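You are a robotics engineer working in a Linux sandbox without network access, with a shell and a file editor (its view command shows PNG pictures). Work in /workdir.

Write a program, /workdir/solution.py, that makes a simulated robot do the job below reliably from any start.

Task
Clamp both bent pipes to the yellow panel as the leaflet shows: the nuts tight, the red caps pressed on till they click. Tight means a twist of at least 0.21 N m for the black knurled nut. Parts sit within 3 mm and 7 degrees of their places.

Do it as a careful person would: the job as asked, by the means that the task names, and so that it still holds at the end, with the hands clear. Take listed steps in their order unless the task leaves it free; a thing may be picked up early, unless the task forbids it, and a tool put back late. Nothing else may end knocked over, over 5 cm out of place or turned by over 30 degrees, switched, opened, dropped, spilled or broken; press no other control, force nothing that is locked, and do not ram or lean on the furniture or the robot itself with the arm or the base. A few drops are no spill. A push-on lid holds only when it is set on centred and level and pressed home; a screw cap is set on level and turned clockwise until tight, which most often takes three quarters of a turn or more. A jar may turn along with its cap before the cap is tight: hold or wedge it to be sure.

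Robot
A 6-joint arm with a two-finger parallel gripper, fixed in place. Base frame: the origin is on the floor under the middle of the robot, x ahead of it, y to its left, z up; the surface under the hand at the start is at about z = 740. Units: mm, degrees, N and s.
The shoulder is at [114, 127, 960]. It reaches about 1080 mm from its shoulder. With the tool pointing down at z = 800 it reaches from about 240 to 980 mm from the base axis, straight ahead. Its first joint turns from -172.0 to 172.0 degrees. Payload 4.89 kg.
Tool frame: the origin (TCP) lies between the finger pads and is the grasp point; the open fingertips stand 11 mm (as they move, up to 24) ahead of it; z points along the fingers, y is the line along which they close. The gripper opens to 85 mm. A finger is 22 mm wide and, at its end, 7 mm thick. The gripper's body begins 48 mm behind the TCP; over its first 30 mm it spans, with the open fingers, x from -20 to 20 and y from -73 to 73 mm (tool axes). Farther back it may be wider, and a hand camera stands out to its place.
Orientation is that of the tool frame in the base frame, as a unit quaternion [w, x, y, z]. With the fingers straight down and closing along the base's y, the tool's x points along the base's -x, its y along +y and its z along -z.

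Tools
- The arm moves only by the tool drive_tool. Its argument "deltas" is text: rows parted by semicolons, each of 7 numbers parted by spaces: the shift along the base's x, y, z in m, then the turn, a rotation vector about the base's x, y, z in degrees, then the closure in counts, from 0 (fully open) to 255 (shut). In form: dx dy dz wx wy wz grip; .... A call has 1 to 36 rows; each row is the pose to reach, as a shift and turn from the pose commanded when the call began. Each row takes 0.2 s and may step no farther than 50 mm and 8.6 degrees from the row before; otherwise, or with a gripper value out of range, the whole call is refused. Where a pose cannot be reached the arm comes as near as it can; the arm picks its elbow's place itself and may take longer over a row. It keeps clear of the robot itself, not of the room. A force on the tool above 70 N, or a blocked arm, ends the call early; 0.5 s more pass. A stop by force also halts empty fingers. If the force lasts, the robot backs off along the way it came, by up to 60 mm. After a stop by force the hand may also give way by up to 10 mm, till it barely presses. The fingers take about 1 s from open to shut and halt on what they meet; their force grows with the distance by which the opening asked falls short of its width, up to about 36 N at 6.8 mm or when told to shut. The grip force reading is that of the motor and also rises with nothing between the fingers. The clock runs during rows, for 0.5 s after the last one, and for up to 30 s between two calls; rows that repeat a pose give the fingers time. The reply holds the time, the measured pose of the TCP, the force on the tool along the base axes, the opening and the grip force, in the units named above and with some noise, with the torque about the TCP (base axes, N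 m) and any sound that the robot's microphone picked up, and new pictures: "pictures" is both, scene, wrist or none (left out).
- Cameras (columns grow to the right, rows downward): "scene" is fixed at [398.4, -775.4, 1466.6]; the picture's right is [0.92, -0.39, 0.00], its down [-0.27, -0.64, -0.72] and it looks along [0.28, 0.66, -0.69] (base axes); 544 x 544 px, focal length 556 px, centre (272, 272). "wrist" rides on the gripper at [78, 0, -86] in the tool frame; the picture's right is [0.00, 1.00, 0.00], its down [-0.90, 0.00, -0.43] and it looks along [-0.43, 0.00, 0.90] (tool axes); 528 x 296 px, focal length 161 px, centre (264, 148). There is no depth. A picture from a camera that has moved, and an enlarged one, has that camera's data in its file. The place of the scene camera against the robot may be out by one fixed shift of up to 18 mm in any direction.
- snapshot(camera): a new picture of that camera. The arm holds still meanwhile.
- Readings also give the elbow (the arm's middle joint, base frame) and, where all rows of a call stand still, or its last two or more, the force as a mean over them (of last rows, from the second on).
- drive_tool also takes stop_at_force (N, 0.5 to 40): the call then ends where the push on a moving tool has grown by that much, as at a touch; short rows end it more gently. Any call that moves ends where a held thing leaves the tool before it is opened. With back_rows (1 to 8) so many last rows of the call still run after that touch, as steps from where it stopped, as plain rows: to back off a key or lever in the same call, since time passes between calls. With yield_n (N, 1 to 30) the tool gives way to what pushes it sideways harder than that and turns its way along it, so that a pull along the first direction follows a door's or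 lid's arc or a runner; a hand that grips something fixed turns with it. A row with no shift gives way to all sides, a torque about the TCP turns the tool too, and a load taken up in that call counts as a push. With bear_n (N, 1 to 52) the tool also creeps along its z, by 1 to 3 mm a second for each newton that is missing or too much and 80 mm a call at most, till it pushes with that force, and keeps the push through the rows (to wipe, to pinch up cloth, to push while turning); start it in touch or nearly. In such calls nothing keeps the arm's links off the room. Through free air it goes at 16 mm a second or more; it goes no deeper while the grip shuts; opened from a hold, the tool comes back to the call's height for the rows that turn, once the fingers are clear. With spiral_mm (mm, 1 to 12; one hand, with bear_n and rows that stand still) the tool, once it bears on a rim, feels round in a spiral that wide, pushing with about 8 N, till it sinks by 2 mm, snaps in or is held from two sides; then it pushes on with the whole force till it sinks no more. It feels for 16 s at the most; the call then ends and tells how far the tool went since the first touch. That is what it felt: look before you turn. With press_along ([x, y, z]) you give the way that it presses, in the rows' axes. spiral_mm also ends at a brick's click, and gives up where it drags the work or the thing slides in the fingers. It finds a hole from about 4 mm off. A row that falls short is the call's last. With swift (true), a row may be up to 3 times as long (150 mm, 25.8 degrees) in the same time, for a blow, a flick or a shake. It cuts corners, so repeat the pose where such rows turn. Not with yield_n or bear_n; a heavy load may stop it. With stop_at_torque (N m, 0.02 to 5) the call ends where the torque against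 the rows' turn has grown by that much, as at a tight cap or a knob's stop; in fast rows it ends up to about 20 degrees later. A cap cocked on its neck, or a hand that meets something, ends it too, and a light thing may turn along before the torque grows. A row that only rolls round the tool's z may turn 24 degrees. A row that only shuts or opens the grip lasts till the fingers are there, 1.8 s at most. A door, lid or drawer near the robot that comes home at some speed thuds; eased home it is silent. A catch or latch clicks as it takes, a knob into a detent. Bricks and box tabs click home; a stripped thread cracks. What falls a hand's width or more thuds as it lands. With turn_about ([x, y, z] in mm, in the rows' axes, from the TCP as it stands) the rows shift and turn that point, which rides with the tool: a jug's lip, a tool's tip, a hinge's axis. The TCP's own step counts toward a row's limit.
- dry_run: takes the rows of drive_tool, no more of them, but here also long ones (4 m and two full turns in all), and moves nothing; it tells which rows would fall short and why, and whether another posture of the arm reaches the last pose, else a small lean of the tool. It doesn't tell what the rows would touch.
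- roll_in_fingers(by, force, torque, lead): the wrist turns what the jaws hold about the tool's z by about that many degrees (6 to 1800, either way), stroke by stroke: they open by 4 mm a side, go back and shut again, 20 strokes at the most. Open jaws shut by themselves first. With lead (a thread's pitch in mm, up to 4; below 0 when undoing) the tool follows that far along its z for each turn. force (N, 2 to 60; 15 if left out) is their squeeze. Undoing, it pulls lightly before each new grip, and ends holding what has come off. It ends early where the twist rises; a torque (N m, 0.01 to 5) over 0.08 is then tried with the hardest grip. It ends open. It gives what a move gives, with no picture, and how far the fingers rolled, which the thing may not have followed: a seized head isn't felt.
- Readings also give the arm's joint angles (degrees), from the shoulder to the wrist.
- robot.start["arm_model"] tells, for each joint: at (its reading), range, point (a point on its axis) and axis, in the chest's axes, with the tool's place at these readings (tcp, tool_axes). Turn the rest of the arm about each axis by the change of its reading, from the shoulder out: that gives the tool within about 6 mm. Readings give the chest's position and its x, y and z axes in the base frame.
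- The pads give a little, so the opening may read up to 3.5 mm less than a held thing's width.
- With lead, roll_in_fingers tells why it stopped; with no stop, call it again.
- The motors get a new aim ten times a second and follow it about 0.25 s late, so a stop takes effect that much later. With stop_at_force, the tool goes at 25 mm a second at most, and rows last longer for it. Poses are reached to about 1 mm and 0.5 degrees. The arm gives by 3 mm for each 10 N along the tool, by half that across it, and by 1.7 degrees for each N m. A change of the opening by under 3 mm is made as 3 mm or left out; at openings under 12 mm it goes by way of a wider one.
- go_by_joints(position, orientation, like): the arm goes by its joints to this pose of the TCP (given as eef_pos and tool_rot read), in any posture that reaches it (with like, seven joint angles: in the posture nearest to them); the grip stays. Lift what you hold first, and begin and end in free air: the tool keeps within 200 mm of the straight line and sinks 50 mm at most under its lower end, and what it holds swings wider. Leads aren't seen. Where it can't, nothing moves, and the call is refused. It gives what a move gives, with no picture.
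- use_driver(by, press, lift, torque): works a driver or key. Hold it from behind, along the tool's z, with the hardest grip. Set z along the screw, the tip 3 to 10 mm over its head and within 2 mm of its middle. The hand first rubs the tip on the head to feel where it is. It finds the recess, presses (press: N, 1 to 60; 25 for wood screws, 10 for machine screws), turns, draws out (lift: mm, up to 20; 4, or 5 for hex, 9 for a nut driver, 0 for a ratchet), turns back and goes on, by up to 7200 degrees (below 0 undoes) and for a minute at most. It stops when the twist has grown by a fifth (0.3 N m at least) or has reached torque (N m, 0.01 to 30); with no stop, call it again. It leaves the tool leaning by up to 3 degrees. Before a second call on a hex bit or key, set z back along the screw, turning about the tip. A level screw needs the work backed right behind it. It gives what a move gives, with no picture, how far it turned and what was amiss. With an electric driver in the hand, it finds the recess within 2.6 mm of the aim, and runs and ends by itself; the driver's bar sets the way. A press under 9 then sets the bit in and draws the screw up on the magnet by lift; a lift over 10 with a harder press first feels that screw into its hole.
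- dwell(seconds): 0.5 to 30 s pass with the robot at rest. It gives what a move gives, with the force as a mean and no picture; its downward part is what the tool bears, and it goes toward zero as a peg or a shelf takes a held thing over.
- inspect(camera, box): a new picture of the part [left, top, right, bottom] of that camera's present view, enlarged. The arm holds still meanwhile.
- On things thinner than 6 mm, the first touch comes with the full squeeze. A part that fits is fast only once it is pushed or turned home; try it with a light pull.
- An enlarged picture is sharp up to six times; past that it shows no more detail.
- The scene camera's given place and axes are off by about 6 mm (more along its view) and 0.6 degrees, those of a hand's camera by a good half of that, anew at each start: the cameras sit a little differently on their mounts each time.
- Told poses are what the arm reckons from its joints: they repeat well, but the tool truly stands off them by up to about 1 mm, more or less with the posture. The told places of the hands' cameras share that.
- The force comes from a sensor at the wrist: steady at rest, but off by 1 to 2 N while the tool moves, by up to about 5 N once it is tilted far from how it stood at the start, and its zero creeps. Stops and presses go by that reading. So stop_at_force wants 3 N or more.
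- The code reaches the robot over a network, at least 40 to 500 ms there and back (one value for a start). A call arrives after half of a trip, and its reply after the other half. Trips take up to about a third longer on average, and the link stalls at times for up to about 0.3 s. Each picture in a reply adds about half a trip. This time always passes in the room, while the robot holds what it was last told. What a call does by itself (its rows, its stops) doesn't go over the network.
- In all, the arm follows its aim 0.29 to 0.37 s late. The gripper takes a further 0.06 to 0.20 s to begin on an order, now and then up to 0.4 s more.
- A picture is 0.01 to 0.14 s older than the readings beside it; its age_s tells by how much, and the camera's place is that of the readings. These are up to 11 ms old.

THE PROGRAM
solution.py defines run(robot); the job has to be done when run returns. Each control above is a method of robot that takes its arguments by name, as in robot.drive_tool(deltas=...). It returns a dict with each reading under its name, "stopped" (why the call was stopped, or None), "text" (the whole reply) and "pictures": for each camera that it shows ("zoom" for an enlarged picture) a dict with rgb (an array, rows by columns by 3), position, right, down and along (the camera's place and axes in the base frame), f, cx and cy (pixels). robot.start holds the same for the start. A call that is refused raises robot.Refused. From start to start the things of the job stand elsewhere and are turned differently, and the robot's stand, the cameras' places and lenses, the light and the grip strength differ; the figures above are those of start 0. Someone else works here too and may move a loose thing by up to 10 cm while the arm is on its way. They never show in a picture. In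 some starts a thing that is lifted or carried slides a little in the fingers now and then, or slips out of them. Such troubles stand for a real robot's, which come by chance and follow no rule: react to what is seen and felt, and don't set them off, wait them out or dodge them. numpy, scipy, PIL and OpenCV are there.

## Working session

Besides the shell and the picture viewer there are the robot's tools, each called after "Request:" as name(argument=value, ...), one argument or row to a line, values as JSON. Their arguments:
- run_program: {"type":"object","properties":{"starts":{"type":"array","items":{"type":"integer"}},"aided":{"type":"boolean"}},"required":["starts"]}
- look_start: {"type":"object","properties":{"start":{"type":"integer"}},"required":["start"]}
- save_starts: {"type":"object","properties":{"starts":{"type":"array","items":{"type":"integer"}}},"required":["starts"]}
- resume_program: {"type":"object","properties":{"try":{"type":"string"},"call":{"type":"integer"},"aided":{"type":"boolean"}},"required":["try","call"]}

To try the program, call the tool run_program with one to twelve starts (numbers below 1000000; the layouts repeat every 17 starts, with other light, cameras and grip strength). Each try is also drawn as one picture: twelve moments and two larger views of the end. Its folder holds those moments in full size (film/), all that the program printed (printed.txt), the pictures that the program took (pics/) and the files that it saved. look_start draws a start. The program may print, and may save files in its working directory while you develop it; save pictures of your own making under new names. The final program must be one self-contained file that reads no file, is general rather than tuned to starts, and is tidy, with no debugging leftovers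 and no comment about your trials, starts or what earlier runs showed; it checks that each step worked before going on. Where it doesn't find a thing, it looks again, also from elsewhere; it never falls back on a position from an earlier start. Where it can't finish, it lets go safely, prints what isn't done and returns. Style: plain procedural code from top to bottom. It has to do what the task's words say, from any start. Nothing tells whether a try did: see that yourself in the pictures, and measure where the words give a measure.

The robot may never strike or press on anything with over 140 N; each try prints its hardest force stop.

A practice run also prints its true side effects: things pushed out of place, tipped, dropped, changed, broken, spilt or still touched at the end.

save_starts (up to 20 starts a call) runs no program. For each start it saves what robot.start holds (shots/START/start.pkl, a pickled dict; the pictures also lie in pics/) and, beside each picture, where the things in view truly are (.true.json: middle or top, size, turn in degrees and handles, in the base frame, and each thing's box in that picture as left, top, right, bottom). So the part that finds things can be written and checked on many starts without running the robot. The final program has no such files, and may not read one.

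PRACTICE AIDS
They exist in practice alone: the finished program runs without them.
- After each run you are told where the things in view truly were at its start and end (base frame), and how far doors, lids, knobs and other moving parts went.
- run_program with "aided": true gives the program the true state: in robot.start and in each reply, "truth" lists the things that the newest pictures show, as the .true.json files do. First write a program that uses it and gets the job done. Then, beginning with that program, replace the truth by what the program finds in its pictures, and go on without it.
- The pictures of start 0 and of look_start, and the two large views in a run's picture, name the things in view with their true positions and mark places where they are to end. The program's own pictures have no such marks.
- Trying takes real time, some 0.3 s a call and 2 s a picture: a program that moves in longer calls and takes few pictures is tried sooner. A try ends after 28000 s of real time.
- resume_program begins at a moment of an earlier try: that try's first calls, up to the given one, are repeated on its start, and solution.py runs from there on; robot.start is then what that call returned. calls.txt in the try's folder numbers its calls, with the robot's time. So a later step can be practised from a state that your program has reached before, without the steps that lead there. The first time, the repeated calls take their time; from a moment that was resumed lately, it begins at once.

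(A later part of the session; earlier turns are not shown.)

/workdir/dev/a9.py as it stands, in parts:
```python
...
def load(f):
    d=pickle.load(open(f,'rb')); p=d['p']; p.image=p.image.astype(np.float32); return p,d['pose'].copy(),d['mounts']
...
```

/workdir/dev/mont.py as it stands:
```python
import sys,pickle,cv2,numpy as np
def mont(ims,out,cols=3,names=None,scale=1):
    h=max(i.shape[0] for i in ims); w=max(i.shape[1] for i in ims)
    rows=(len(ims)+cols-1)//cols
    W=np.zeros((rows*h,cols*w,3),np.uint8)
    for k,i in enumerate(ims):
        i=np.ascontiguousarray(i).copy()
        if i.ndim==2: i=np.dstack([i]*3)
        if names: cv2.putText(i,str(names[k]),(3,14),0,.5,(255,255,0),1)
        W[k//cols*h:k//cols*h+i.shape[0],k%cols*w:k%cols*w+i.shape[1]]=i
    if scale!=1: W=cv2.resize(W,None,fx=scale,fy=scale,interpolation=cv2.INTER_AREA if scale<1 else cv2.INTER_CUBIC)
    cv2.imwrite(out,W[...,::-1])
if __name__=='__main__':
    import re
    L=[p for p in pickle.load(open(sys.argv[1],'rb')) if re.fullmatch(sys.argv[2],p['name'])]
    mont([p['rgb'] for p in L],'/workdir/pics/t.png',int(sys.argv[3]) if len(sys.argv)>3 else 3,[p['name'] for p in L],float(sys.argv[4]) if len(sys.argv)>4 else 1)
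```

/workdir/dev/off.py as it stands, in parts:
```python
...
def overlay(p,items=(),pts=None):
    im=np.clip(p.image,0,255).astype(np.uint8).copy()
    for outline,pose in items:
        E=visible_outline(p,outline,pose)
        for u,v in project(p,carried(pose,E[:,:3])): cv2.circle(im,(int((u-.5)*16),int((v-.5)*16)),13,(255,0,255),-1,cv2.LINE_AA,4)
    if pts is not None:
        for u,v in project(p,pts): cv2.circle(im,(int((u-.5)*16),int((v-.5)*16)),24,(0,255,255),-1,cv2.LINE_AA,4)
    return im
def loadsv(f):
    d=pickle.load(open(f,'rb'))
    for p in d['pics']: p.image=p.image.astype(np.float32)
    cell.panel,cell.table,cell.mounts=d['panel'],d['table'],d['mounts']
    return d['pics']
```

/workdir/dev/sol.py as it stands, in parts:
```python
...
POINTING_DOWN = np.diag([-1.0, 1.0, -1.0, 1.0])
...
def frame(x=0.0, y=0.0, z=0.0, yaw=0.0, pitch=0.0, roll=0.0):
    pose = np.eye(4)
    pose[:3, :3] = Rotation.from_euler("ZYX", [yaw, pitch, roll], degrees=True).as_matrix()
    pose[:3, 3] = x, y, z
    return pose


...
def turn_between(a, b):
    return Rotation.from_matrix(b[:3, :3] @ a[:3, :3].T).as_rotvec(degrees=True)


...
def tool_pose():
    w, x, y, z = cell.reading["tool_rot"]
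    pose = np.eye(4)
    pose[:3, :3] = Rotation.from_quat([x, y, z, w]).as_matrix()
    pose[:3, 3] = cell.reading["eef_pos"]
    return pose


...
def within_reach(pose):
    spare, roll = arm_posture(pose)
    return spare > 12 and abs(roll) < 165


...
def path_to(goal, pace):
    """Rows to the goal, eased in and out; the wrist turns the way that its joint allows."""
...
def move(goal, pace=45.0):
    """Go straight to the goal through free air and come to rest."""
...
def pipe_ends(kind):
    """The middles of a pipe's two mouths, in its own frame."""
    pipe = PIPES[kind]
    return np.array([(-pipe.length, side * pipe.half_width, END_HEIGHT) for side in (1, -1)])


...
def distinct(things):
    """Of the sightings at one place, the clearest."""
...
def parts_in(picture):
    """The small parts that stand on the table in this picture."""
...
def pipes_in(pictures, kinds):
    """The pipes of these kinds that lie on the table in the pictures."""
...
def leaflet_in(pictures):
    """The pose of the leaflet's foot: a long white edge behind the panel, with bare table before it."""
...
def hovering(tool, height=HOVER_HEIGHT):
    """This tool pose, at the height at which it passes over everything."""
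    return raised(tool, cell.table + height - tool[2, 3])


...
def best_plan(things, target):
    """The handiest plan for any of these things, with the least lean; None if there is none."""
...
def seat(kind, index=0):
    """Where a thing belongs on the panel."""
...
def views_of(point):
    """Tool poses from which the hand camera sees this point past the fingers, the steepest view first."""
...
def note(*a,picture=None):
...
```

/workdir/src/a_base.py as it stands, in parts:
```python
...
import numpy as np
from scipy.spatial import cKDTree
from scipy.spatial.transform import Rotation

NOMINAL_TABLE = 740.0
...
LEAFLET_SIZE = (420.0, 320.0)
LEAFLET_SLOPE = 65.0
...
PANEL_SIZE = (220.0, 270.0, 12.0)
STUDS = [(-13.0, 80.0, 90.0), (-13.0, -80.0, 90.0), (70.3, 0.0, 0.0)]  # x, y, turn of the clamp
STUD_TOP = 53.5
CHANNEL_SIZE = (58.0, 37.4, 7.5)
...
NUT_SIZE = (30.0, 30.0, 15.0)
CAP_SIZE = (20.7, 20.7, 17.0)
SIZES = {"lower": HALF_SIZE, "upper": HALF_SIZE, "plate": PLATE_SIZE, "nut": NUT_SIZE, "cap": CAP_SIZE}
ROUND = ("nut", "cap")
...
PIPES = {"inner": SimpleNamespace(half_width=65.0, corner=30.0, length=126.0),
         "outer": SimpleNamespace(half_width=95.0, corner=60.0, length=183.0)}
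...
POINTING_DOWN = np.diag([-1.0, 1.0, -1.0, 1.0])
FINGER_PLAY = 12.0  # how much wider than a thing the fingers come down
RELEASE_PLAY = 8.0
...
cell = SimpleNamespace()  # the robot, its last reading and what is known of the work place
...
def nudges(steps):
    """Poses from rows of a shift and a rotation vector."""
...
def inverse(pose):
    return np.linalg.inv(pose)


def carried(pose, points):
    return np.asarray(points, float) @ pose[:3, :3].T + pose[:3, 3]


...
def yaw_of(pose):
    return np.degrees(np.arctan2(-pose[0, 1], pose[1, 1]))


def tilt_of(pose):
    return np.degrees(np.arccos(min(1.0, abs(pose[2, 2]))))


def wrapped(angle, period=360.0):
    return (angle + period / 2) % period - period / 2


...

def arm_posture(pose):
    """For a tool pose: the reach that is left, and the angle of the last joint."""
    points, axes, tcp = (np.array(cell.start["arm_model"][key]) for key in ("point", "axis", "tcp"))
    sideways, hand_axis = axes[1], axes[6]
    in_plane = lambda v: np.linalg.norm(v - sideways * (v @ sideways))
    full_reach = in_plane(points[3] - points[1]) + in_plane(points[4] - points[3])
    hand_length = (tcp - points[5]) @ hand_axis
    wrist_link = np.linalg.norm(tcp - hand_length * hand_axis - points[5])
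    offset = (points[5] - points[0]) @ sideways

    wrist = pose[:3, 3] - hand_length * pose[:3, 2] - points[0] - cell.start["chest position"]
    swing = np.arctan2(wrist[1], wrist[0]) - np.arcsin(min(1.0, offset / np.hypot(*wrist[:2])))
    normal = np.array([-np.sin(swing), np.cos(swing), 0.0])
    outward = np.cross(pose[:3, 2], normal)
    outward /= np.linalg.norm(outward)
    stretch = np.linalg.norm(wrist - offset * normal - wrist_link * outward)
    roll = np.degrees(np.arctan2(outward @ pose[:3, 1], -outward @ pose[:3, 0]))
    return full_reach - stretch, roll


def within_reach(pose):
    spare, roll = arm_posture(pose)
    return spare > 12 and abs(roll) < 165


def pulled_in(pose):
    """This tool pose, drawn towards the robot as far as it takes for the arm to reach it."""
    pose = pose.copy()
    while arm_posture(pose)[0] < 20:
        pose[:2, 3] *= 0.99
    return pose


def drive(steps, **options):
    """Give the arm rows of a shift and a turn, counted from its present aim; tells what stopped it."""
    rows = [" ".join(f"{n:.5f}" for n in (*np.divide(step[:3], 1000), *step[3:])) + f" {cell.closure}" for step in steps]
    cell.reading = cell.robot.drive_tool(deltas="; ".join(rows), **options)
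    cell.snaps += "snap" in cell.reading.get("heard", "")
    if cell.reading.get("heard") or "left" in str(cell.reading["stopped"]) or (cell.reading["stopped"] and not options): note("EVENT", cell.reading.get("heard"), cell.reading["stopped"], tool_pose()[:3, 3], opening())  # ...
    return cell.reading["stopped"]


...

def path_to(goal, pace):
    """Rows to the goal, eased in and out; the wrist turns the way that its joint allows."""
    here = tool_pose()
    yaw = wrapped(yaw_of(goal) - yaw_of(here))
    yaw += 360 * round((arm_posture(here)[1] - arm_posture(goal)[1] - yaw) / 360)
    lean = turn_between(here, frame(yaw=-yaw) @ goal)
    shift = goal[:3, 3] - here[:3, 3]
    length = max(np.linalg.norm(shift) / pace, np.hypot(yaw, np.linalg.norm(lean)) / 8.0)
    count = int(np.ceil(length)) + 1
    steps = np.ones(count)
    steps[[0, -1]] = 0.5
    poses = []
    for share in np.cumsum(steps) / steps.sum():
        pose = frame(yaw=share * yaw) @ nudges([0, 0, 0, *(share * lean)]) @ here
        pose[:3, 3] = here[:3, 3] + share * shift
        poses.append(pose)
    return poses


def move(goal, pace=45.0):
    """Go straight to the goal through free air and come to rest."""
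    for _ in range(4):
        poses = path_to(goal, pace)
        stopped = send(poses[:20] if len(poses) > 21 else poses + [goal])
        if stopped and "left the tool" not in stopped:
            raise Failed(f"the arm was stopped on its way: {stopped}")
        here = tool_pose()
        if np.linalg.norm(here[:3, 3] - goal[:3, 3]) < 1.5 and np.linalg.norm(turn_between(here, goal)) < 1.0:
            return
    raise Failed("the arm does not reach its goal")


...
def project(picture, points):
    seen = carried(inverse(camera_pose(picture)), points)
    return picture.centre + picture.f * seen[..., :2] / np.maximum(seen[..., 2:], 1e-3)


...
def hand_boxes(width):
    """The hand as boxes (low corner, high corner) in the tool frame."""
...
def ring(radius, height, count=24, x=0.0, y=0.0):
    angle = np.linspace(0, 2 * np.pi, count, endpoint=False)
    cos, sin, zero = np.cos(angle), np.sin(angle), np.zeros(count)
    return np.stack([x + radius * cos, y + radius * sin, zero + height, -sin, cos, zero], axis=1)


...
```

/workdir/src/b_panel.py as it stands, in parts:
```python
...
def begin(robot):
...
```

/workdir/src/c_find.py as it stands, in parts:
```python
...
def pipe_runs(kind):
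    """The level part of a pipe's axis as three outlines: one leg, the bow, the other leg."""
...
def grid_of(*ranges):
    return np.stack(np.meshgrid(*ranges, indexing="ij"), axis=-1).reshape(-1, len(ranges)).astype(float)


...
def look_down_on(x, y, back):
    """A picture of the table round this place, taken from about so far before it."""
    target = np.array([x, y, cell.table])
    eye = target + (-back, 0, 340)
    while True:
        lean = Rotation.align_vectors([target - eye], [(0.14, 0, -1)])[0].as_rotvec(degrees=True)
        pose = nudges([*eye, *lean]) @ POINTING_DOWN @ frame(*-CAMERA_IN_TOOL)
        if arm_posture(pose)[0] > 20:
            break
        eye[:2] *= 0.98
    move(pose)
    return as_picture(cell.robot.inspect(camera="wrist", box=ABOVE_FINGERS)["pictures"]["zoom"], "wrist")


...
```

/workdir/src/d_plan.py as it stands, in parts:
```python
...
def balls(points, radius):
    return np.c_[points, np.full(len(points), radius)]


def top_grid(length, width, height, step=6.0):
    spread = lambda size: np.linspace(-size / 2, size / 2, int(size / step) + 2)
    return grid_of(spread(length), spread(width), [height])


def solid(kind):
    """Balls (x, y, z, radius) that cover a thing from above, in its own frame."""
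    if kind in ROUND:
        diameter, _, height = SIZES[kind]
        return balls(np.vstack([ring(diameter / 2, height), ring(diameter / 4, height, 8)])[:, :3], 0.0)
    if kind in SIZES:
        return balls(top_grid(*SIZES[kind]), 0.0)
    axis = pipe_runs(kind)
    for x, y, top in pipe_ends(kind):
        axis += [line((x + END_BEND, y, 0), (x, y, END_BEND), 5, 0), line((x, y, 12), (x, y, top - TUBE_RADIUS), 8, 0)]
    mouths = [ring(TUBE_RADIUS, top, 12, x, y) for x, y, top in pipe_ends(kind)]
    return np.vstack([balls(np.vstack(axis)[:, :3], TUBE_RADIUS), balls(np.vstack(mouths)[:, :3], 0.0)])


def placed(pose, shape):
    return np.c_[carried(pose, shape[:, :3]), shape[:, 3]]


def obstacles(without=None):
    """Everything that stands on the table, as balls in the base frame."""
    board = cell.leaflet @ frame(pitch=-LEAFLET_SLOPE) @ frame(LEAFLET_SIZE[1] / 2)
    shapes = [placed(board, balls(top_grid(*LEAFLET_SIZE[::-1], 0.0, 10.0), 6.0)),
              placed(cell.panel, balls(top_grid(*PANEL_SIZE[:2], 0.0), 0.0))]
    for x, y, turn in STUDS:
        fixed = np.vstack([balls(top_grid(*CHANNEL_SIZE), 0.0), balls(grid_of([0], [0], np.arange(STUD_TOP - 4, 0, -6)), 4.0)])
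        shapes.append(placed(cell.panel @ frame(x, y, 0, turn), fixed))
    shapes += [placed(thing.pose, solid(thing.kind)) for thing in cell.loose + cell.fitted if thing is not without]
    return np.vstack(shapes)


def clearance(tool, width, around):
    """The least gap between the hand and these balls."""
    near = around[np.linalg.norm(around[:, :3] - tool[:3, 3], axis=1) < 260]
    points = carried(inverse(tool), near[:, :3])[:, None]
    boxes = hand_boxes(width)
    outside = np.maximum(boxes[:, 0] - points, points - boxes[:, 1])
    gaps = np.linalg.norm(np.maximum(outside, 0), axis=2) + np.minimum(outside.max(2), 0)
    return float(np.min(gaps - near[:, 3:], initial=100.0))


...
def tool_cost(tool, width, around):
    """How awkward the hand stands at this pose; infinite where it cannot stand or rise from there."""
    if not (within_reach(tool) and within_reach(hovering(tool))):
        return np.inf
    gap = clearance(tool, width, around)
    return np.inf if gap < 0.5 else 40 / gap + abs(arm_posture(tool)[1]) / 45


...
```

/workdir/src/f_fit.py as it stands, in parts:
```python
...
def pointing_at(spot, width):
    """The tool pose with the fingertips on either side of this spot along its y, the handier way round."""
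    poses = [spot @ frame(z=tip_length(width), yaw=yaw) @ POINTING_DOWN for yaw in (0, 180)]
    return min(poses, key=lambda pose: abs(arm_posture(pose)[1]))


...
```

```bash
cd /workdir; for s in 43 44 45 46 47 48 49 50; do echo "=== $s"; grep -B2 -A1 "EVENT\|failed\|no plan\|SLID\|blocked" runs/044_start$s/printed.txt | grep -v "^--\|^\[(\|PUT BACK True" | cut -c1-200; done
```

```text
=== 43
 349.3 gripped nut 30.00 lean 0.00 29.70 32.60 [0.1, -0.1, 0.4] [ 549.27 -349.39  768.28] 
LIFT 6 nut 349.3
 353.9 EVENT thud stopped in row 10: the held thing left the tool; the commanded pose is now the measured one [675.3 -64.9 885.4] 0.00 
 there 6.300000000000011 False
 there 7.099999999999909 True
 667.4 EVENT thud stopped in row 3: the held thing left the tool; the commanded pose is now the measured one [ 653.5 -282.   863.8] 0.00 
 674.6 mouth 1.00 [ 0.67 -0.73  0.  ] [n038]
 there 12.100000000000023 True
 721.9 EVENT None stopped in row 7: the held thing left the tool; the commanded pose is now the measured one [ 745.7 -410.4  830.6] 0.00 
 732.4 look upper 0.83 1.00 [0.17 0.13] [n042]
LIFT 20 lower 956.4
 963.2 in hand lower 0.38 [ 1.07 -0.51  0.02] [-0.06 -1.7   0.08] 30.00 [n057]
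 963.2 SLID lower 0.94 [-1.12 -0.01  5.26] [-0.03 -0.67  0.05] [n058]
 there 8.300000000000068 True
 there 9.400000000000091 True
1386.5 EVENT thud stopped in row 18: the held thing left the tool; the commanded pose is now the measured one [ 619.  -530.5  885.5] 0.00 
DROP 30 nut
=== 44
=== 45
  62.7 mouth 1.00 [0.46 0.84 0.  ] [n001]
  66.5 mouth 1.00 [-0.18 -0.32  0.  ] [n002]
failed the arm does not reach its goal
  75.2 PUT BACK False 
 116.4 gripped plate 36.00 lean 0.00 36.10 20.40 [0.4, -0.1, 0.0] [ 712.44 -431.89  764.32] 
LIFT 1 plate 116.4
 118.0 EVENT None stopped in row 5: the held thing left the tool; the commanded pose is now the measured one [ 712.3 -431.9  864.5] 0.00 
 there 3.0 False
 288.1 mouth 1.00 [ 0.69 -0.49  0.  ] [n012]
 291.8 mouth 1.00 [ 0.86 -0.9   0.  ] [n013]
failed the arm does not reach its goal
 300.5 PUT BACK False 
 592.8 mouth 1.00 [0.4  2.01 0.  ] [n028]
 596.6 mouth 1.00 [-1.92 -0.26  0.  ] [n029]
failed the arm does not reach its goal
 605.3 PUT BACK False 
 813.3 mouth 1.00 [0.53 0.94 0.  ] [n040]
 817.9 mouth 1.00 [-0.79 -0.47  0.  ] [n041]
failed the arm does not reach its goal
 826.3 PUT BACK False 
1119.5 mouth 1.00 [0.81 0.07 0.  ] [n056]
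1123.2 mouth 1.00 [ 0.55 -0.39  0.  ] [n057]
failed the arm does not reach its goal
1131.8 PUT BACK False 
 there 9.0 True
1318.4 EVENT thud stopped in row 10: the held thing left the tool; the commanded pose is now the measured one [ 694.1 -475.6  884. ] 14.70 
DROP 28 cap
1358.4 mouth 1.00 [ 0.47 -0.39  0.  ] [n068]
1363.0 mouth 1.00 [ 0.56 -0.6   0.  ] [n069]
failed the arm does not reach its goal
1371.7 PUT BACK False 
1661.0 mouth 1.00 [ 0.47 -0.59  0.  ] [n084]
1664.8 mouth 1.00 [ 0.72 -0.58  0.  ] [n085]
failed the arm does not reach its goal
1673.5 PUT BACK False 
1878.6 mouth 1.00 [-0.06  0.13  0.  ] [n096]
1882.4 mouth 1.00 [-0.25 -0.68  0.  ] [n097]
failed the arm does not reach its goal
1891.1 PUT BACK False 
1932.4 gripped nut 30.00 lean 0.00 29.30 19.90 [-0.5, 0.7, 0.6] [ 733.09 -575.96  767.4 ] 
LIFT 42 nut 1932.4
1934.1 EVENT None stopped in row 6: the held thing left the tool; the commanded pose is now the measured one [ 733.1 -575.6  877.6] 0.00 
 there 3.199999999999818 False
=== 46
 142.9 gripped plate 36.00 lean 0.00 36.00 21.50 [0.4, -0.1, 0.8] [701.87 -90.35 765.02] 
LIFT 1 plate 142.9
 144.9 EVENT None stopped in row 7: the held thing left the tool; the commanded pose is now the measured one [702.1 -90.4 885.3] 1.90 
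 there 2.0 False
1204.4 gripped outer 15.00 lean 32.00 14.80 22.20 [1.8, 0.6, 2.5] [1039.94  141.1   800.  ] 
LIFT 24 outer 1204.4
1206.1 EVENT None stopped in row 6: the held thing left the tool; the commanded pose is now the measured one [1039.8  141.1  884.8] 0.00 
 there 3.3999999999998636 False
1248.0 gripped plate 36.00 lean 0.00 36.00 21.90 [0.0, 0.5, 1.8] [706.31 -90.73 765.02] 
LIFT 25 plate 1248.0
1249.8 EVENT None stopped in row 6: the held thing left the tool; the commanded pose is now the measured one [705.8 -90.4 877.3] 0.00 
 there 3.2000000000000455 False
1347.1 gripped upper 30.00 lean 0.00 30.00 21.50 [0.4, 0.0, 2.0] [786.71 131.89 772.6 ] 
LIFT 27 upper 1347.1
1349.0 EVENT None stopped in row 7: the held thing left the tool; the commanded pose is now the measured one [786.5 131.7 885. ] 0.00 
 there 1.900000000000091 False
1635.9 gripped plate 36.00 lean 0.00 36.00 21.60 [0.8, 0.5, 1.2] [702.67 -92.82 765.02] 
LIFT 33 plate 1635.9
1638.0 EVENT thud stopped in row 7: the held thing left the tool; the commanded pose is now the measured one [702.8 -92.3 885.3] 19.90 
 there 2.099999999999909 False
 there 8.600000000000136 True
1984.1 EVENT None stopped in row 11: the held thing left the tool; the commanded pose is now the measured one [ 663.8 -394.   780.8] 16.10 
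1994.3 mouth 1.00 [1.6 2.3 0. ] [n105]
2121.8 gripped inner 15.00 lean 0.00 14.80 22.20 [0.7, -0.2, 2.0] [ 913.78 -246.64  801.83] 
LIFT 43 inner 2121.8
2123.8 EVENT None stopped in row 6: the held thing left the tool; the commanded pose is now the measured one [ 914.1 -245.5  885.9] 0.00 
 there 3.699999999999818 False
=== 47
 131.7 gripped plate 36.00 lean 0.00 36.00 22.30 [-0.1, 0.2, 1.0] [ 630.78 -255.13  764.91] 
LIFT 1 plate 131.7
 133.6 EVENT thud stopped in row 7: the held thing left the tool; the commanded pose is now the measured one [ 630.8 -255.4  885.4] 1.60 
 there 1.9000000000000057 False
 595.4 gripped nut 30.00 lean 0.00 29.60 21.80 [0.3, 0.8, -0.4] [ 645.79 -575.76  767.99] 
LIFT 11 nut 595.4
 601.3 EVENT None stopped in row 15: the held thing left the tool; the commanded pose is now the measured one [ 888.9 -227.   884.9] 0.00 
 there 5.899999999999977 False
 804.5 gripped upper 30.00 lean 0.00 30.00 21.60 [0.3, 0.0, -0.3] [743.62 -21.13 772.49] 
LIFT 15 upper 804.5
 806.3 EVENT None stopped in row 6: the held thing left the tool; the commanded pose is now the measured one [744.  -21.1 875.5] 0.00 
 there 3.2000000000000455 False
 996.5 gripped inner 15.00 lean 24.00 14.80 22.00 [1.0, 0.9, 0.3] [ 855.84 -555.75  804.11] 
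LIFT 19 inner 996.5
 998.1 EVENT None stopped in row 5: the held thing left the tool; the commanded pose is now the measured one [ 856.6 -555.7  884.4] 0.00 
 there 3.5 False
=== 48
=== 49
=== 50
```

```bash
cd /workdir && head -20 runs/044_start44/printed.txt | cut -c1-200; cd dev && cat > v1.py <<'EOF'
from off import *
ims=[];names=[]
for s,n,where in [(43,7,(675,-65)),(43,31,(619,-530)),(45,2,(712,-432)),(45,29,(694,-476)),(45,43,(733,-575)),(46,2,(702,-90)),(46,25,(1000,200)),(46,26,(705,-90)),(46,28,(786,131)),(46,34,(702,-92)),(46,44,(914,-245)),(47,2,(630,-255)),(47,12,(888,-227)),(47,16,(744,-21)),(47,20,(856,-555))]:
    P=loadsv(f'../runs/044_start{s}/sv_{n:02d}.pkl')
    w=np.array([*where,cell.table])
    p=min(P,key=lambda p:np.linalg.norm((project(p,w)-np.array([264,148]))/[264,148]))
    ims.append(overlay(p,pts=w[None])); names.append(f'{s}/{n}')
mont(ims[:9],'/workdir/pics/t.png',3,names[:9],1.0); mont(ims[9:],'/workdir/pics/t2.png',3,names[9:],1.0)
EOF
python3 v1.py
```

```text
truth None
  68.0 mouth 1.00 [-0.08  0.    0.  ] [n001]
  73.5 mouth 1.00 [ 0.63 -0.63  0.  ] [n002]
  78.9 mouth 1.00 [-0.15 -0.14  0.  ] [n003]
  87.7 gripped outer 15.00 lean 0.00 15.20 43.90 [0.7, 0.2, 0.2] [668.51 430.44 797.73] 
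LIFT 0 outer 87.7
 101.1 in hand outer 0.72 -1.80 [ 1.44  0.19 -0.18] [-1.    0.49 -1.8 ] [n004]
 there 13.399999999999991 True
 101.1 PUT BACK True 
 129.2 look plate 0.92 0.99 [-0.28 -0.32] [n005]
 138.0 gripped plate 36.00 lean 0.00 36.00 44.10 [0.4, -0.2, 0.8] [559.73 -59.07 764.92] 
LIFT 1 plate 138.0
 145.8 in hand plate 0.91 [-0.81 -0.55  0.01] [ 0.04 -0.12 -0.04] 36.00 [n006]
 there 9.900000000000006 True
 147.9 PUT BACK True 
 169.1 mouth 0.98 [-0.01 -0.62  0.  ] [n007]
 173.0 mouth 1.00 [ 0.59 -0.59  0.  ] [n008]
 177.2 mouth 1.00 [-0.17  0.2   0.  ] [n009]
 186.2 gripped inner 15.00 lean 0.00 14.70 43.80 [0.5, -0.6, 0.6] [ 673.32 -295.85  801.73] 
LIFT 2 inner 186.2
```

View /workdir/pics/t.png

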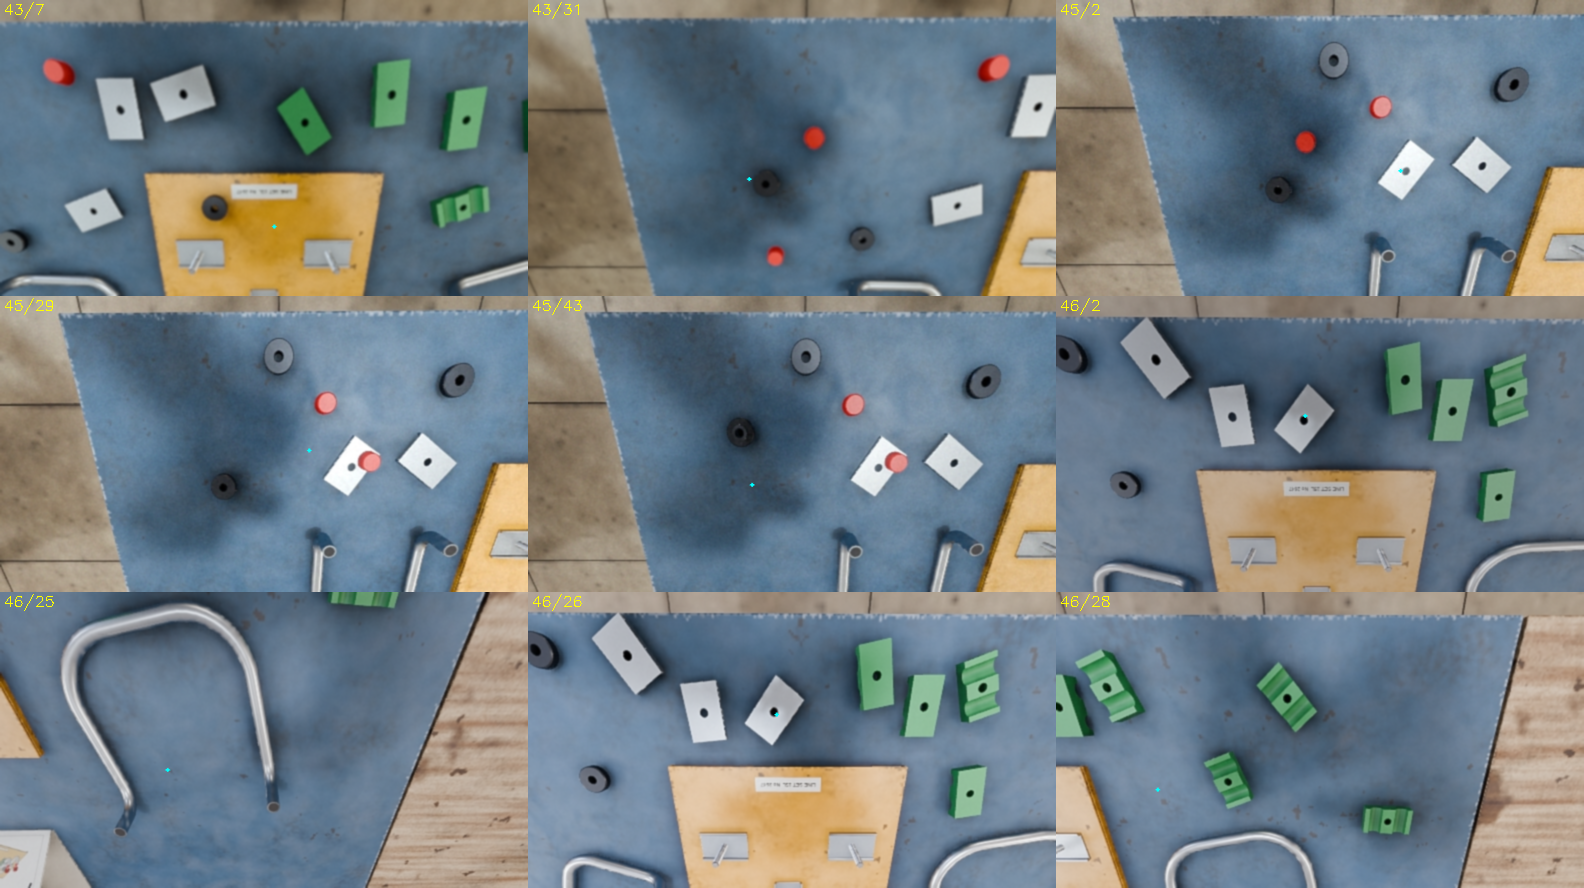

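View /workdir/pics/t2.png

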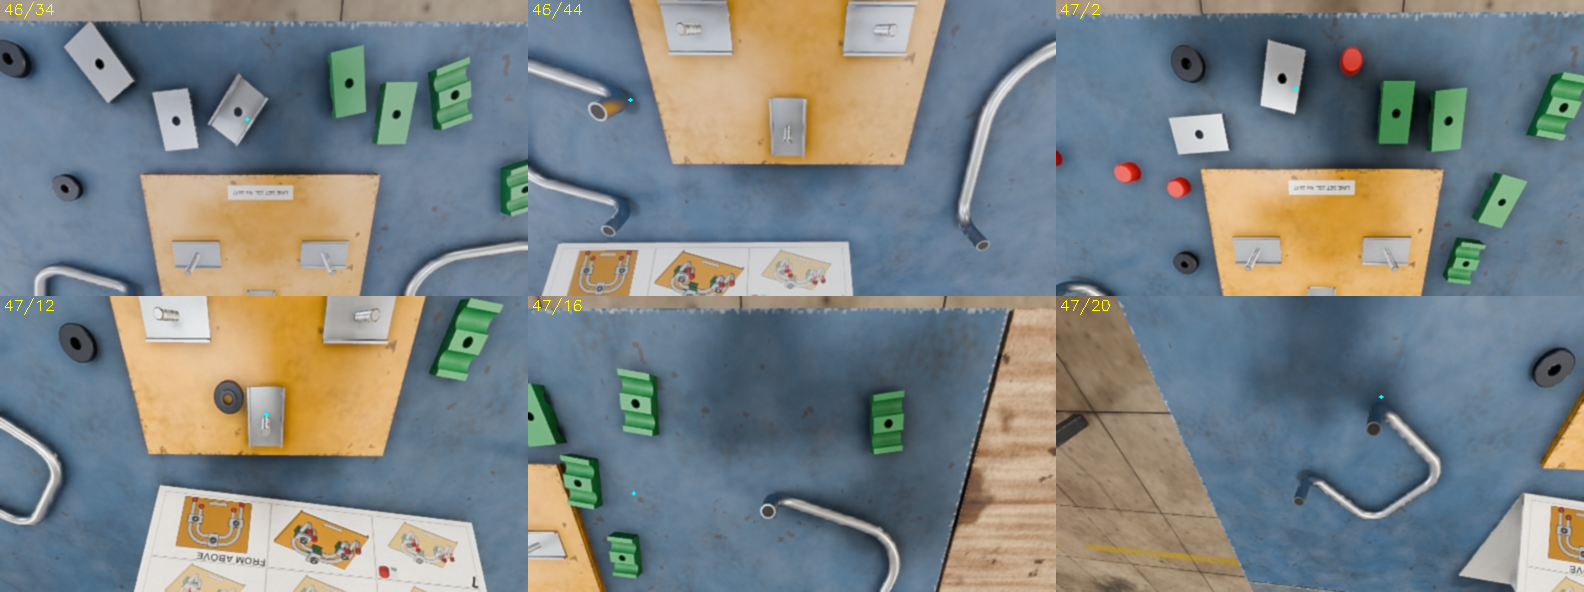

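```bash
cd /workdir/dev && cat > v2.py <<'EOF'
from off import *
st=pickle.load(open(f'../shots/{45%17}/start.pkl','rb'))
begin(SimpleNamespace(start=st))
print(st['arm_model'])
P=loadsv('../runs/044_start45/sv_00.pkl')
cell.leaflet=leaflet_in(P); cell.loose=distinct([q for p in P for q in parts_in(p)])+pipes_in(P,list(PIPES))
th=[t for t in cell.loose if t.kind=='outer'][0]
pl=best_plan([th],seat('outer'))
g=th.pose@pl.grip.pose
print(th.pose[:3,3],yaw_of(th.pose),g[:3,3],yaw_of(g),tilt_of(g),arm_posture(g),arm_posture(hovering(g)))
for m in carried(th.pose,pipe_ends('outer')):
    v=views_of(m)[0]; print(m,v[:3,3],yaw_of(v),arm_posture(v))
print(cell.panel[:3,3])
EOF
python3 v2.py; grep -n " [67][0-9]\.[0-9] s" ../runs/044_start45/calls.txt; awk '{print $2}' ../runs/044_start44/calls.txt | tr '\n' ' ' | head -c 1800
```

```text
{'at': [-28.45, 8.55, 0.0, 90.16, 98.72, 89.98, -28.46], 'range': [[-170.0, 170.0], [-95.0, 112.0], [0.0, 0.0], [2.0, 164.0], [-66.0, 273.0], [-170.0, 170.0], [-175.0, 175.0]], 'point': [[60.0, 0.0, 0.0], [125.7, 121.3, 0.0], [125.7, 121.3, 0.0], [118.9, -24.0, 420.3], [459.6, -208.6, 360.9], [520.1, -96.9, 360.9], [608.0, -144.5, 260.9]], 'axis': [[0.0, 0.0, 1.0], [0.4764, 0.8792, 0.0], [0.0, 0.0, 0.0], [0.4764, 0.8792, 0.0], [-0.4764, -0.8792, 0.0], [-0.8792, 0.4764, -0.0002], [0.0003, 0.0002, -1.0]], 'slides': [False, False, False, False, False, False, False], 'tcp': [608.1, -144.5, 118.9], 'tool_axes': [[-1.0, -0.0002, -0.0003], [-0.0002, 1.0, 0.0002], [0.0003, 0.0002, -1.0]]}
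[859.61 207.61 747.06] -138.13566686054662 [930.44 400.6  799.23] 176.8643331394534 16.00000000000025 (np.float64(22.62397712366385), np.float64(-159.48514865475963)) (np.float64(13.172227188999955), np.float64(-159.48514865475963))
[1059.29  258.99  807.56] [930.8  176.1  884.56] -89.99999999999999 (np.float64(21.209681512450175), np.float64(92.75783510304186))
[932.49 400.49 807.56] [884.81 330.04 884.56] -119.99999999999999 (np.float64(21.25246809765497), np.float64(133.13312926429936))
[ 817.36 -127.8   751.56]
32:32 60.9 s drive_tool
33:33 62.7 s drive_tool
34:34 62.9 s inspect
35:35 64.1 s drive_tool
36:36 66.5 s drive_tool
37:37 66.8 s inspect
38:38 68.0 s drive_tool
39:39 71.5 s drive_tool
40:40 72.7 s drive_tool
41:41 74.0 s drive_tool
42:42 75.2 s drive_tool
43:43 76.3 s drive_tool
3.4 3.8 6.1 6.5 10.2 10.6 14.3 14.6 18.8 19.1 22.3 22.7 25.1 27.5 29.5 31.5 33.6 34.8 36.8 37.1 40.5 40.8 43.1 43.4 46.8 47.1 50.4 50.8 53.1 53.5 60.3 65.3 68.0 68.4 69.7 73.5 73.8 75.2 78.9 79.2 81.4 83.1 85.9 87.7 89.8 91.6 93.3 97.6 99.2 101.1 101.4 103.2 104.9 106.5 110.8 112.6 114.1 118.9 120.5 122.6 124.8 129.2 129.6 131.5 133.7 136.4 138.0 140.3 143.9 145.8 146.2 147.9 149.7 153.2 154.8 160.8 162.2 164.5 166.6 169.1 169.5 170.8 173.0 173.4 174.8 177.2 177.6 179.7 181.5 184.2 186.2 188.3 190.1 191.8 194.8 196.5 198.5 198.8 200.5 202.3 204.1 207.3 209.1 210.6 215.3 216.8 219.0 221.0 224.4 224.7 226.5 228.6 231.4 233.8 236.1 239.6 241.6 242.0 243.7 245.5 249.1 250.7 256.8 258.1 260.4 262.6 266.8 267.2 269.3 271.3 274.0 276.1 278.5 282.5 284.1 284.4 286.1 287.7 291.6 293.2 299.1 300.5 302.8 304.8 309.9 313.1 313.4 314.8 318.6 318.9 320.2 324.0 324.4 326.5 328.3 331.0 332.7 334.9 336.6 338.4 342.9 344.6 346.6 346.9 348.6 350.4 352.0 356.5 358.2 359.8 364.7 366.0 368.1 370.6 375.6 378.0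 378.4 380.3 382.2 385.0 386.7 389.1 393.3 395.2 395.6 397.4 399.1 403.2 404.8 410.8 412.3 414.7 416.7 419.6 420.0 421.3 423.5 423.8 425.2 427.3 427.7 430.0 431.8 434.5 436.2 438.4 440.1 441.9 444.8 446.6 448.6 448.9 450.6 452.4 454.2 457.1 458.9 460.7 465.3 466.6 468.8 470.8 475.8 478.1 478.5 480.5 482.4 485.2 486.9 489.3 493.9 495.6 496.1 497.8 499.6 504.1 505.7 511.5 512.9 515.2 517.2 521.8 522.2 524.1 526.2 529.0 530.9 532.7 534.4 537.0 537.4 540.7 541.0 543.4 543.7 547.0 547.4 550.9 551.2 553.6 553.9 561.0 563.9 564.2 566.4 568.4 571.1 573.3 575.6 579.6 581.1 581.5 583.2 584.8 588.8 590.4 596.3 597.6 600.0 
```

```bash
cd /workdir && cat dev/sol.py > solution.py && cat >> solution.py <<'EOF'

def dry(goal):
    here=tool_pose(); P=path_to(goal,45)
    P=[P[len(P)//3],P[2*len(P)//3],P[-1]]
    rows="; ".join(" ".join(f"{n:.5f}" for n in (*(p[:3,3]-here[:3,3])/1000,*turn_between(here,p)))+" 0" for p in P)
    try: return cell.robot.dry_run(deltas=rows)['text']
    except Exception as e: return 'refused '+str(e)
def run(robot):
    begin(robot); cell.table=739.56
    move(frame(700,-100,1000)@POINTING_DOWN)
    goal=frame(930.44,400.6,884.56,176.86,-16)@POINTING_DOWN
    if arm_posture(goal)[0]<5: goal=frame(930.44,400.6,884.56,176.86,16)@POINTING_DOWN
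    print(arm_posture(goal)); move(frame(800,300,900,170)@POINTING_DOWN if within_reach(frame(800,300,900,170)@POINTING_DOWN) else frame(800,300,900,120)@POINTING_DOWN)
    for k in (1,.995,.99,.98,.97):
        g=goal.copy(); g[:2,3]*=k; print(k,arm_posture(g),dry(g))
    try: move(goal)
    except Failed as e: print(e)
    print(cell.reading['text'],arm_posture(tool_pose()))
    move(frame(700,-100,900)@POINTING_DOWN)
    rng=np.random.default_rng(0); n=0
    while n<150:
        g=frame(rng.uniform(500,1050),rng.uniform(-650,450),rng.choice([765,885]),rng.uniform(-180,180),rng.uniform(-65,65),rng.uniform(-10,10))@POINTING_DOWN
        if not within_reach(g): continue
        n+=1; t=dry(g)
        print('R',g[:3,3],'%.0f %.0f'%(yaw_of(g),tilt_of(g)),g[:3,2],'%.0f %.0f'%arm_posture(g),t[:400].replace('\n',' | '))
EOF
```

```text
(no output)
```

Request:
run_program(
  starts=[45],
)

```text
start 45: the program ran to its end; ended at 57 s after 161 calls; force stops 0; side effects: none; picture: runs/045_start45/film.png
truly, at the start (base frame, mm): 
truly, at the end (base frame, mm): 
ry row is in reach
R [565.5  249.73 885.  ] -60 27 [-0.09  0.44 -0.89] 360 58 every row is in reach
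R [885.97 347.35 885.  ] 43 53 [ 0.55  0.58 -0.61] 176 -22 every row is in reach
R [1039.91  182.16  885.  ] 19 64 [ 0.84  0.31 -0.44] 89 -8 every row is in reach
R [ 711.2  -532.68  885.  ] 17 17 [ 0.27  0.12 -0.96] 100 -70 every row is in reach
R [ 509.17 -468.53  885.  ] 42 54 [ 0.6   0.55 -0.58] 227 -130 every row is in reach
R [613.7  413.14 885.  ] 117 8 [-0.14  0.05 -0.99] 193 -94 every row is in reach
R [ 584.34 -363.79  765.  ] 85 59 [ 0.09  0.85 -0.52] 130 -161 every row is in reach
R [839.12 379.34 885.  ] 19 36 [ 0.54  0.23 -0.81] 184 -0 every row is in reach
R [ 572.21 -311.73  765.  ] 71 24 [ 0.13  0.38 -0.91] 297 -125 every row is in reach
R [858.23 214.31 765.  ] -79 58 [ 0.14 -0.83 -0.53] 52 105 every row is in reach
R [800.27 315.44 885.  ] 39 61 [ 0.68  0.54 -0.49] 282 -18 every row is in reach
R [667.8   56.97 765.  ] 75 25 [-0.1  -0.42 -0.9 ] 278 -71 every row is in reach
R [690.97 -30.55 765.  ] 102 7 [ 0.09  0.06 -0.99] 320 -119 every row is in reach
R [ 648.48 -603.33  885.  ] 30 10 [ 0.12  0.13 -0.98] 62 -88 every row is in reach
R [ 792.3  -191.54  885.  ] -158 63 [ 0.81  0.37 -0.45] 303 141 every row is in reach
R [ 514.01 -413.17  765.  ] -127 39 [ 0.31  0.54 -0.78] 256 55 every row is in reach
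R [955.16 -50.97 765.  ] -47 40 [ 0.47 -0.44 -0.76] 125 35 every row is in reach
R [558.03   1.42 765.  ] 11 23 [-0.39 -0.01 -0.92] 328 -24 every row is in reach
R [613.25 369.28 885.  ] -61 13 [-0.21  0.1  -0.97] 207 79 every row is in reach
R [1048.02   69.56  885.  ] 19 62 [ 0.84  0.27 -0.48] 93 -17 every row is in reach
R [ 576.37 -560.44  885.  ] -19 26 [ 0.35 -0.27 -0.9 ] 257 -41 every row is in reach
R [ 784.27 -239.72  885.  ] -60 21 [-0.16  0.32 -0.93] 73 26 every row is in reach
R [ 664.82 -135.63  885.  ] -52 35 [ 0.27 -0.51 -0.82] 376 29 every row is in reach
R [ 528.67 -405.03  885.  ] -128 49 [-0.48 -0.58 -0.66] 283 92 every row is in reach
R [ 631.   -645.15  765.  ] -164 64 [ 0.86  0.27 -0.44] 124 92 every row is in reach
R [522.46  38.61 885.  ] -44 31 [-0.28  0.44 -0.85] 353 17 every row is in reach
R [ 718.   -237.14  885.  ] 1 35 [ 0.57 -0.06 -0.82] 348 -35 every row is in reach
R [713.77  94.72 765.  ] -128 40 [ 0.37  0.53 -0.76] 363 117 every row is in reach
R [ 807.54 -588.96  765.  ] 13 62 [ 0.86  0.18 -0.48] 70 -56 every row is in reach
R [746.34 -73.81 885.  ] -17 37 [-0.55  0.22 -0.8 ] 56 -3 every row is in reach
```

```bash
cd /workdir && grep -v "^R.*every row is in reach" runs/045_start45/printed.txt | cut -c1-520
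```

```text
(np.float64(12.939196278488794), np.float64(-159.48914437014713))
1 (np.float64(12.939196278488794), np.float64(-159.48914437014713)) every row is in reach
0.995 (np.float64(17.98293296864051), np.float64(-159.5178417958992)) every row is in reach
0.99 (np.float64(23.026341321778318), np.float64(-159.5468698589208)) every row is in reach
0.98 (np.float64(33.11214352753791), np.float64(-159.60594112271332)) every row is in reach
0.97 (np.float64(43.19654174305765), np.float64(-159.666405995381)) every row is in reach
t: 11.9
eef_pos: [929.7, 400.9, 884.4]
tool_rot: [0.007, 0.99, -0.028, 0.141]
ft_force: [-0.3, -0.2, -0.7]
ft_torque: [0.0, -0.08, -0.01]
grip_width: 85.1
grasp_force: 0.2
joint angles: [18.2, 70.5, 0.0, 21.1, 106.7, 96.1, -159.4]
elbow: [437.9, 131.9, 1102.0]
joints allow a turn about the tool's z of: [330.0, -10.0]
chest position: [-0.1, 0.1, 959.9]
chest axes: [[1.0, 0.0001, 0.0], [-0.0001, 1.0, 0.0], [0.0, 0.0, 1.0]] (np.float64(13.51967532270396), np.float64(-159.30543265194584))
R [ 522.34 -436.57  765.  ] 165 44 [-0.69  0.12 -0.72] 124 159 would fall short: row 3 (row 3: joint 6 at its end (1 is at the shoulder); short by 13.0 mm and 29.0 degrees; another posture of the arm reaches the last pose)
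R [ 956.88 -459.57  885.  ] 160 30 [ 0.41 -0.28 -0.87] 20 163 would fall short: row 3 (row 3: joint 3 at its end (1 is at the shoulder); short by 107.0 mm and 251.0 degrees; another posture of the arm reaches the last pose)
R [ 609.82 -612.15  885.  ] -180 42 [ 0.66  0.08 -0.75] 180 118 would fall short: row 3 (row 3: joint 6 at its end (1 is at the shoulder); short by 30.0 mm and 56.0 degrees; another posture of the arm reaches the last pose)
R [ 964.83 -295.29  885.  ] -180 55 [ 0.81  0.03 -0.58] 124 161 would fall short: row 3 (row 3: joint 3 at its end (1 is at the shoulder); short by 90.0 mm and 261.0 degrees; another posture of the arm reaches the last pose)
R [ 616.72 -506.92  765.  ] 149 14 [-0.24  0.02 -0.97] 123 163 would fall short: row 3 (row 3: joint 6 at its end (1 is at the shoulder); short by 11.0 mm and 22.0 degrees; another posture of the arm reaches the last pose)
R [ 712.41 -330.06  885.  ] 165 20 [ 0.28 -0.21 -0.94] 264 156 would fall short: row 3 (row 3: joint 6 at its end (1 is at the shoulder); short by 7.0 mm and 27.0 degrees; another posture of the arm reaches the last pose)
```

```bash
cd /workdir && cp -r src src_v1 && python3 - <<'EOF'
def sub(f,a,b):
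    s=open(f).read(); assert s.count(a)==1,(f,a,s.count(a)); open(f,'w').write(s.replace(a,b))
s=open('src/a_base.py').read()
a=s.index('def path_to('); b=s.index('def move(')
s=s[:a]+'''def lean_and_yaw(tool):
    """A tool's turn about the vertical, and the rotation vector that then tips it from straight down."""
    lean = Rotation.align_vectors([tool[:3, 2]], [(0, 0, -1)])[0].as_rotvec(degrees=True)
    return lean, yaw_of(nudges([0, 0, 0, *-lean]) @ tool)


def path_to(goal, pace):
    """Rows to the goal, eased in and out; the wrist turns the way that its joint allows, and a pipe stays level."""
    here = tool_pose()
    (first_lean, first_yaw), (last_lean, last_yaw) = lean_and_yaw(here), lean_and_yaw(goal)
    yaw = wrapped(last_yaw - first_yaw)
    yaw += 360 * round((arm_posture(here).roll - arm_posture(goal).roll - yaw) / 360)
    lean_turn = yaw if cell.in_hand and cell.in_hand.thing.kind in PIPES else 0.0
    tipping = carried(frame(yaw=-lean_turn), last_lean) - first_lean
    shift = goal[:3, 3] - here[:3, 3]
    steps = np.ones(int(np.ceil(max(np.linalg.norm(shift) / pace, (abs(yaw) + np.linalg.norm(tipping)) / 8.0))) + 1)
    steps[[0, -1]] = 0.5
    poses = []
    for share in np.cumsum(steps) / steps.sum():
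        lean = carried(frame(yaw=share * lean_turn), first_lean + share * tipping)
        poses.append(nudges([*(here[:3, 3] + share * shift), *lean]) @ frame(yaw=first_yaw + share * yaw) @ POINTING_DOWN)
    return poses


'''+s[b:]
a=s.index('def arm_posture('); b=s.index('def pulled_in(')
s=s[:a]+'''def arm_posture(pose):
    """For a tool pose: the reach that is left, the angle of the last joint, and the middles of the wrist's housings."""
    points, axes, tcp = (np.array(cell.start["arm_model"][key]) for key in ("point", "axis", "tcp"))
    sideways, hand_axis = axes[1], axes[6]
    in_plane = lambda v: np.linalg.norm(v - sideways * (v @ sideways))
    full_reach = in_plane(points[3] - points[1]) + in_plane(points[4] - points[3])
    hand_length = (tcp - points[5]) @ hand_axis
    wrist_link = np.linalg.norm(tcp - hand_length * hand_axis - points[5])
    offset = (points[5] - points[0]) @ sideways
    shoulder = points[0] + cell.start["chest position"]

    wrist = pose[:3, 3] - hand_length * pose[:3, 2] - shoulder
    swing = np.arctan2(wrist[1], wrist[0]) - np.arcsin(min(1.0, offset / np.hypot(*wrist[:2])))
    normal = np.array([-np.sin(swing), np.cos(swing), 0.0])
    outward = np.cross(pose[:3, 2], normal)
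    outward /= np.linalg.norm(outward)
    housings = np.cumsum([wrist, -wrist_link * outward, -offset * normal], axis=0)
    return SimpleNamespace(spare=full_reach - np.linalg.norm(housings[2]), housings=shoulder + housings,
                           roll=np.degrees(np.arctan2(outward @ pose[:3, 1], -outward @ pose[:3, 0])))


def within_reach(pose):
    posture = arm_posture(pose)
    return posture.spare > 12 and abs(posture.roll) < 165


'''+s[b:]
s=s.replace('while arm_posture(pose)[0] < 20','while arm_posture(pose).spare < 20')
s=s.replace('''or (cell.reading["stopped"] and not options): note(''','''or (cell.reading["stopped"] and (not options or "70" in cell.reading["stopped"])): note(''')
s=s.replace('FINGER_PLAY = 12.0','WRIST_RADIUS = 62.0\nFINGER_PLAY = 12.0')
open('src/a_base.py','w').write(s)
sub('src/c_find.py','if arm_posture(pose)[0] > 20','if arm_posture(pose).spare > 20')
sub('src/f_fit.py','abs(arm_posture(pose)[1])','abs(arm_posture(pose).roll)')
sub('src/d_plan.py','''    """The least gap between the hand and these balls."""
    near = around[np.linalg.norm(around[:, :3] - tool[:3, 3], axis=1) < 260]
    points = carried(inverse(tool), near[:, :3])[:, None]
    boxes = hand_boxes(width)
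    outside''','''    """The least gap between the hand and these balls; zero if hand or wrist touch the table, or the wrist a ball."""
    boxes, housings = hand_boxes(width), arm_posture(tool).housings
    lowest = tool[2, 3] + np.minimum(boxes[:, 0] * tool[2, :3], boxes[:, 1] * tool[2, :3]).sum(1).min()
    if min(lowest - 0.5, housings[:, 2].min() - WRIST_RADIUS) < cell.table or cdist(housings, around[:, :3]).min() < WRIST_RADIUS:
        return 0.0
    near = around[np.linalg.norm(around[:, :3] - tool[:3, 3], axis=1) < 260]
    points = carried(inverse(tool), near[:, :3])[:, None]
    outside''')
sub('src/d_plan.py','abs(arm_posture(tool)[1])','abs(arm_posture(tool).roll)')
sub('src/a_base.py','from scipy.spatial import cKDTree\n','from scipy.spatial import cKDTree\nfrom scipy.spatial.distance import cdist\n')
s=open('src/d_plan.py').read()
a=s.index('def top_grid('); b=s.index('    axis = pipe_runs(kind)')
s=s[:a]+'''def block(length, width, heights, step=6.0):
    spread = lambda size: np.linspace(-size / 2, size / 2, int(size / step) + 2)
    return grid_of(spread(length), spread(width), heights)


def solid(kind):
    """Balls (x, y, z, radius) that cover a thing, in its own frame."""
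    if kind in ROUND:
        diameter, _, height = SIZES[kind]
        foot = [(NUT_BOSS[0], 0), (diameter / 2, NUT_BOSS[1])] if kind == "nut" else [(diameter / 2, 0), (diameter / 2, height / 2)]
        rings = foot + [(diameter / 2, height), (diameter / 4, height), (diameter / 4, 0)]
        return balls(np.vstack([ring(radius, z) for radius, z in rings])[:, :3], 0.0)
    if kind in SIZES:
        length, width, height = SIZES[kind]
        return balls(block(length, width, (0, height)), 0.0)
'''+s[b:]
s=s.replace('top_grid(*LEAFLET_SIZE[::-1], 0.0, 10.0)','block(*LEAFLET_SIZE[::-1], [0], 10.0)').replace('top_grid(*PANEL_SIZE[:2], 0.0)','block(*PANEL_SIZE[:2], [0])')
a=s.index('def obstacles('); b=s.index('def clearance(')
s=s[:a]+'''def fixtures():
    """The leaflet, and the channels and studs on the panel, as balls in the base frame."""
    board = cell.leaflet @ frame(pitch=-LEAFLET_SLOPE) @ frame(LEAFLET_SIZE[1] / 2)
    stud = np.vstack([balls(block(*CHANNEL_SIZE[:2], CHANNEL_SIZE[2:]), 0.0), balls(grid_of([0], [0], np.arange(STUD_TOP - 4, 0, -6)), 4.0)])
    return np.vstack([placed(board, balls(block(*LEAFLET_SIZE[::-1], [0], 10.0), 6.0))]
                     + [placed(cell.panel @ frame(x, y, 0, turn), stud) for x, y, turn in STUDS])


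def obstacles(without=None):
    """Everything that stands on the table, as balls in the base frame."""
    return np.vstack([fixtures(), placed(cell.panel, balls(block(*PANEL_SIZE[:2], [0]), 0.0))]
                     + [placed(thing.pose, solid(thing.kind)) for thing in cell.loose + cell.fitted if thing is not without])


'''+s[b:]
open('src/d_plan.py','w').write(s)
sub('src/a_base.py','CAP_SIZE = ','NUT_BOSS = (9.0, 6.5)  # the radius and the height of the boss under the knurled rim\nCAP_SIZE = ')
EOF
grep -n "top_grid\|arm_posture([a-z]*)\[" src/*.py; python3 dev/build.py; cd dev; cat > v3.py <<'EOF'
from off import *
ims=[]
for s,n,k in [(43,7,0),(47,12,3),(45,43,5),(46,34,0)]:
    P=loadsv(f'../runs/044_start{s}/sv_{n:02d}.pkl'); p=P[k]
    L=np.log(p.image+8); rg=L[...,0]-L[...,1]; gb=L[...,1]-L[...,2]
    g=lambda v,lo,hi: cv2.applyColorMap(np.clip((v-lo)/(hi-lo)*255,0,255).astype(np.uint8),cv2.COLORMAP_JET)[...,::-1]
    ims+=[overlay(p),g(rg,-.5,.5),g(gb,-.5,.5)]
mont(ims,'/workdir/pics/t.png',3,['']*12,0.9)
EOF
python3 v3.py
```

```text
(no output)
```

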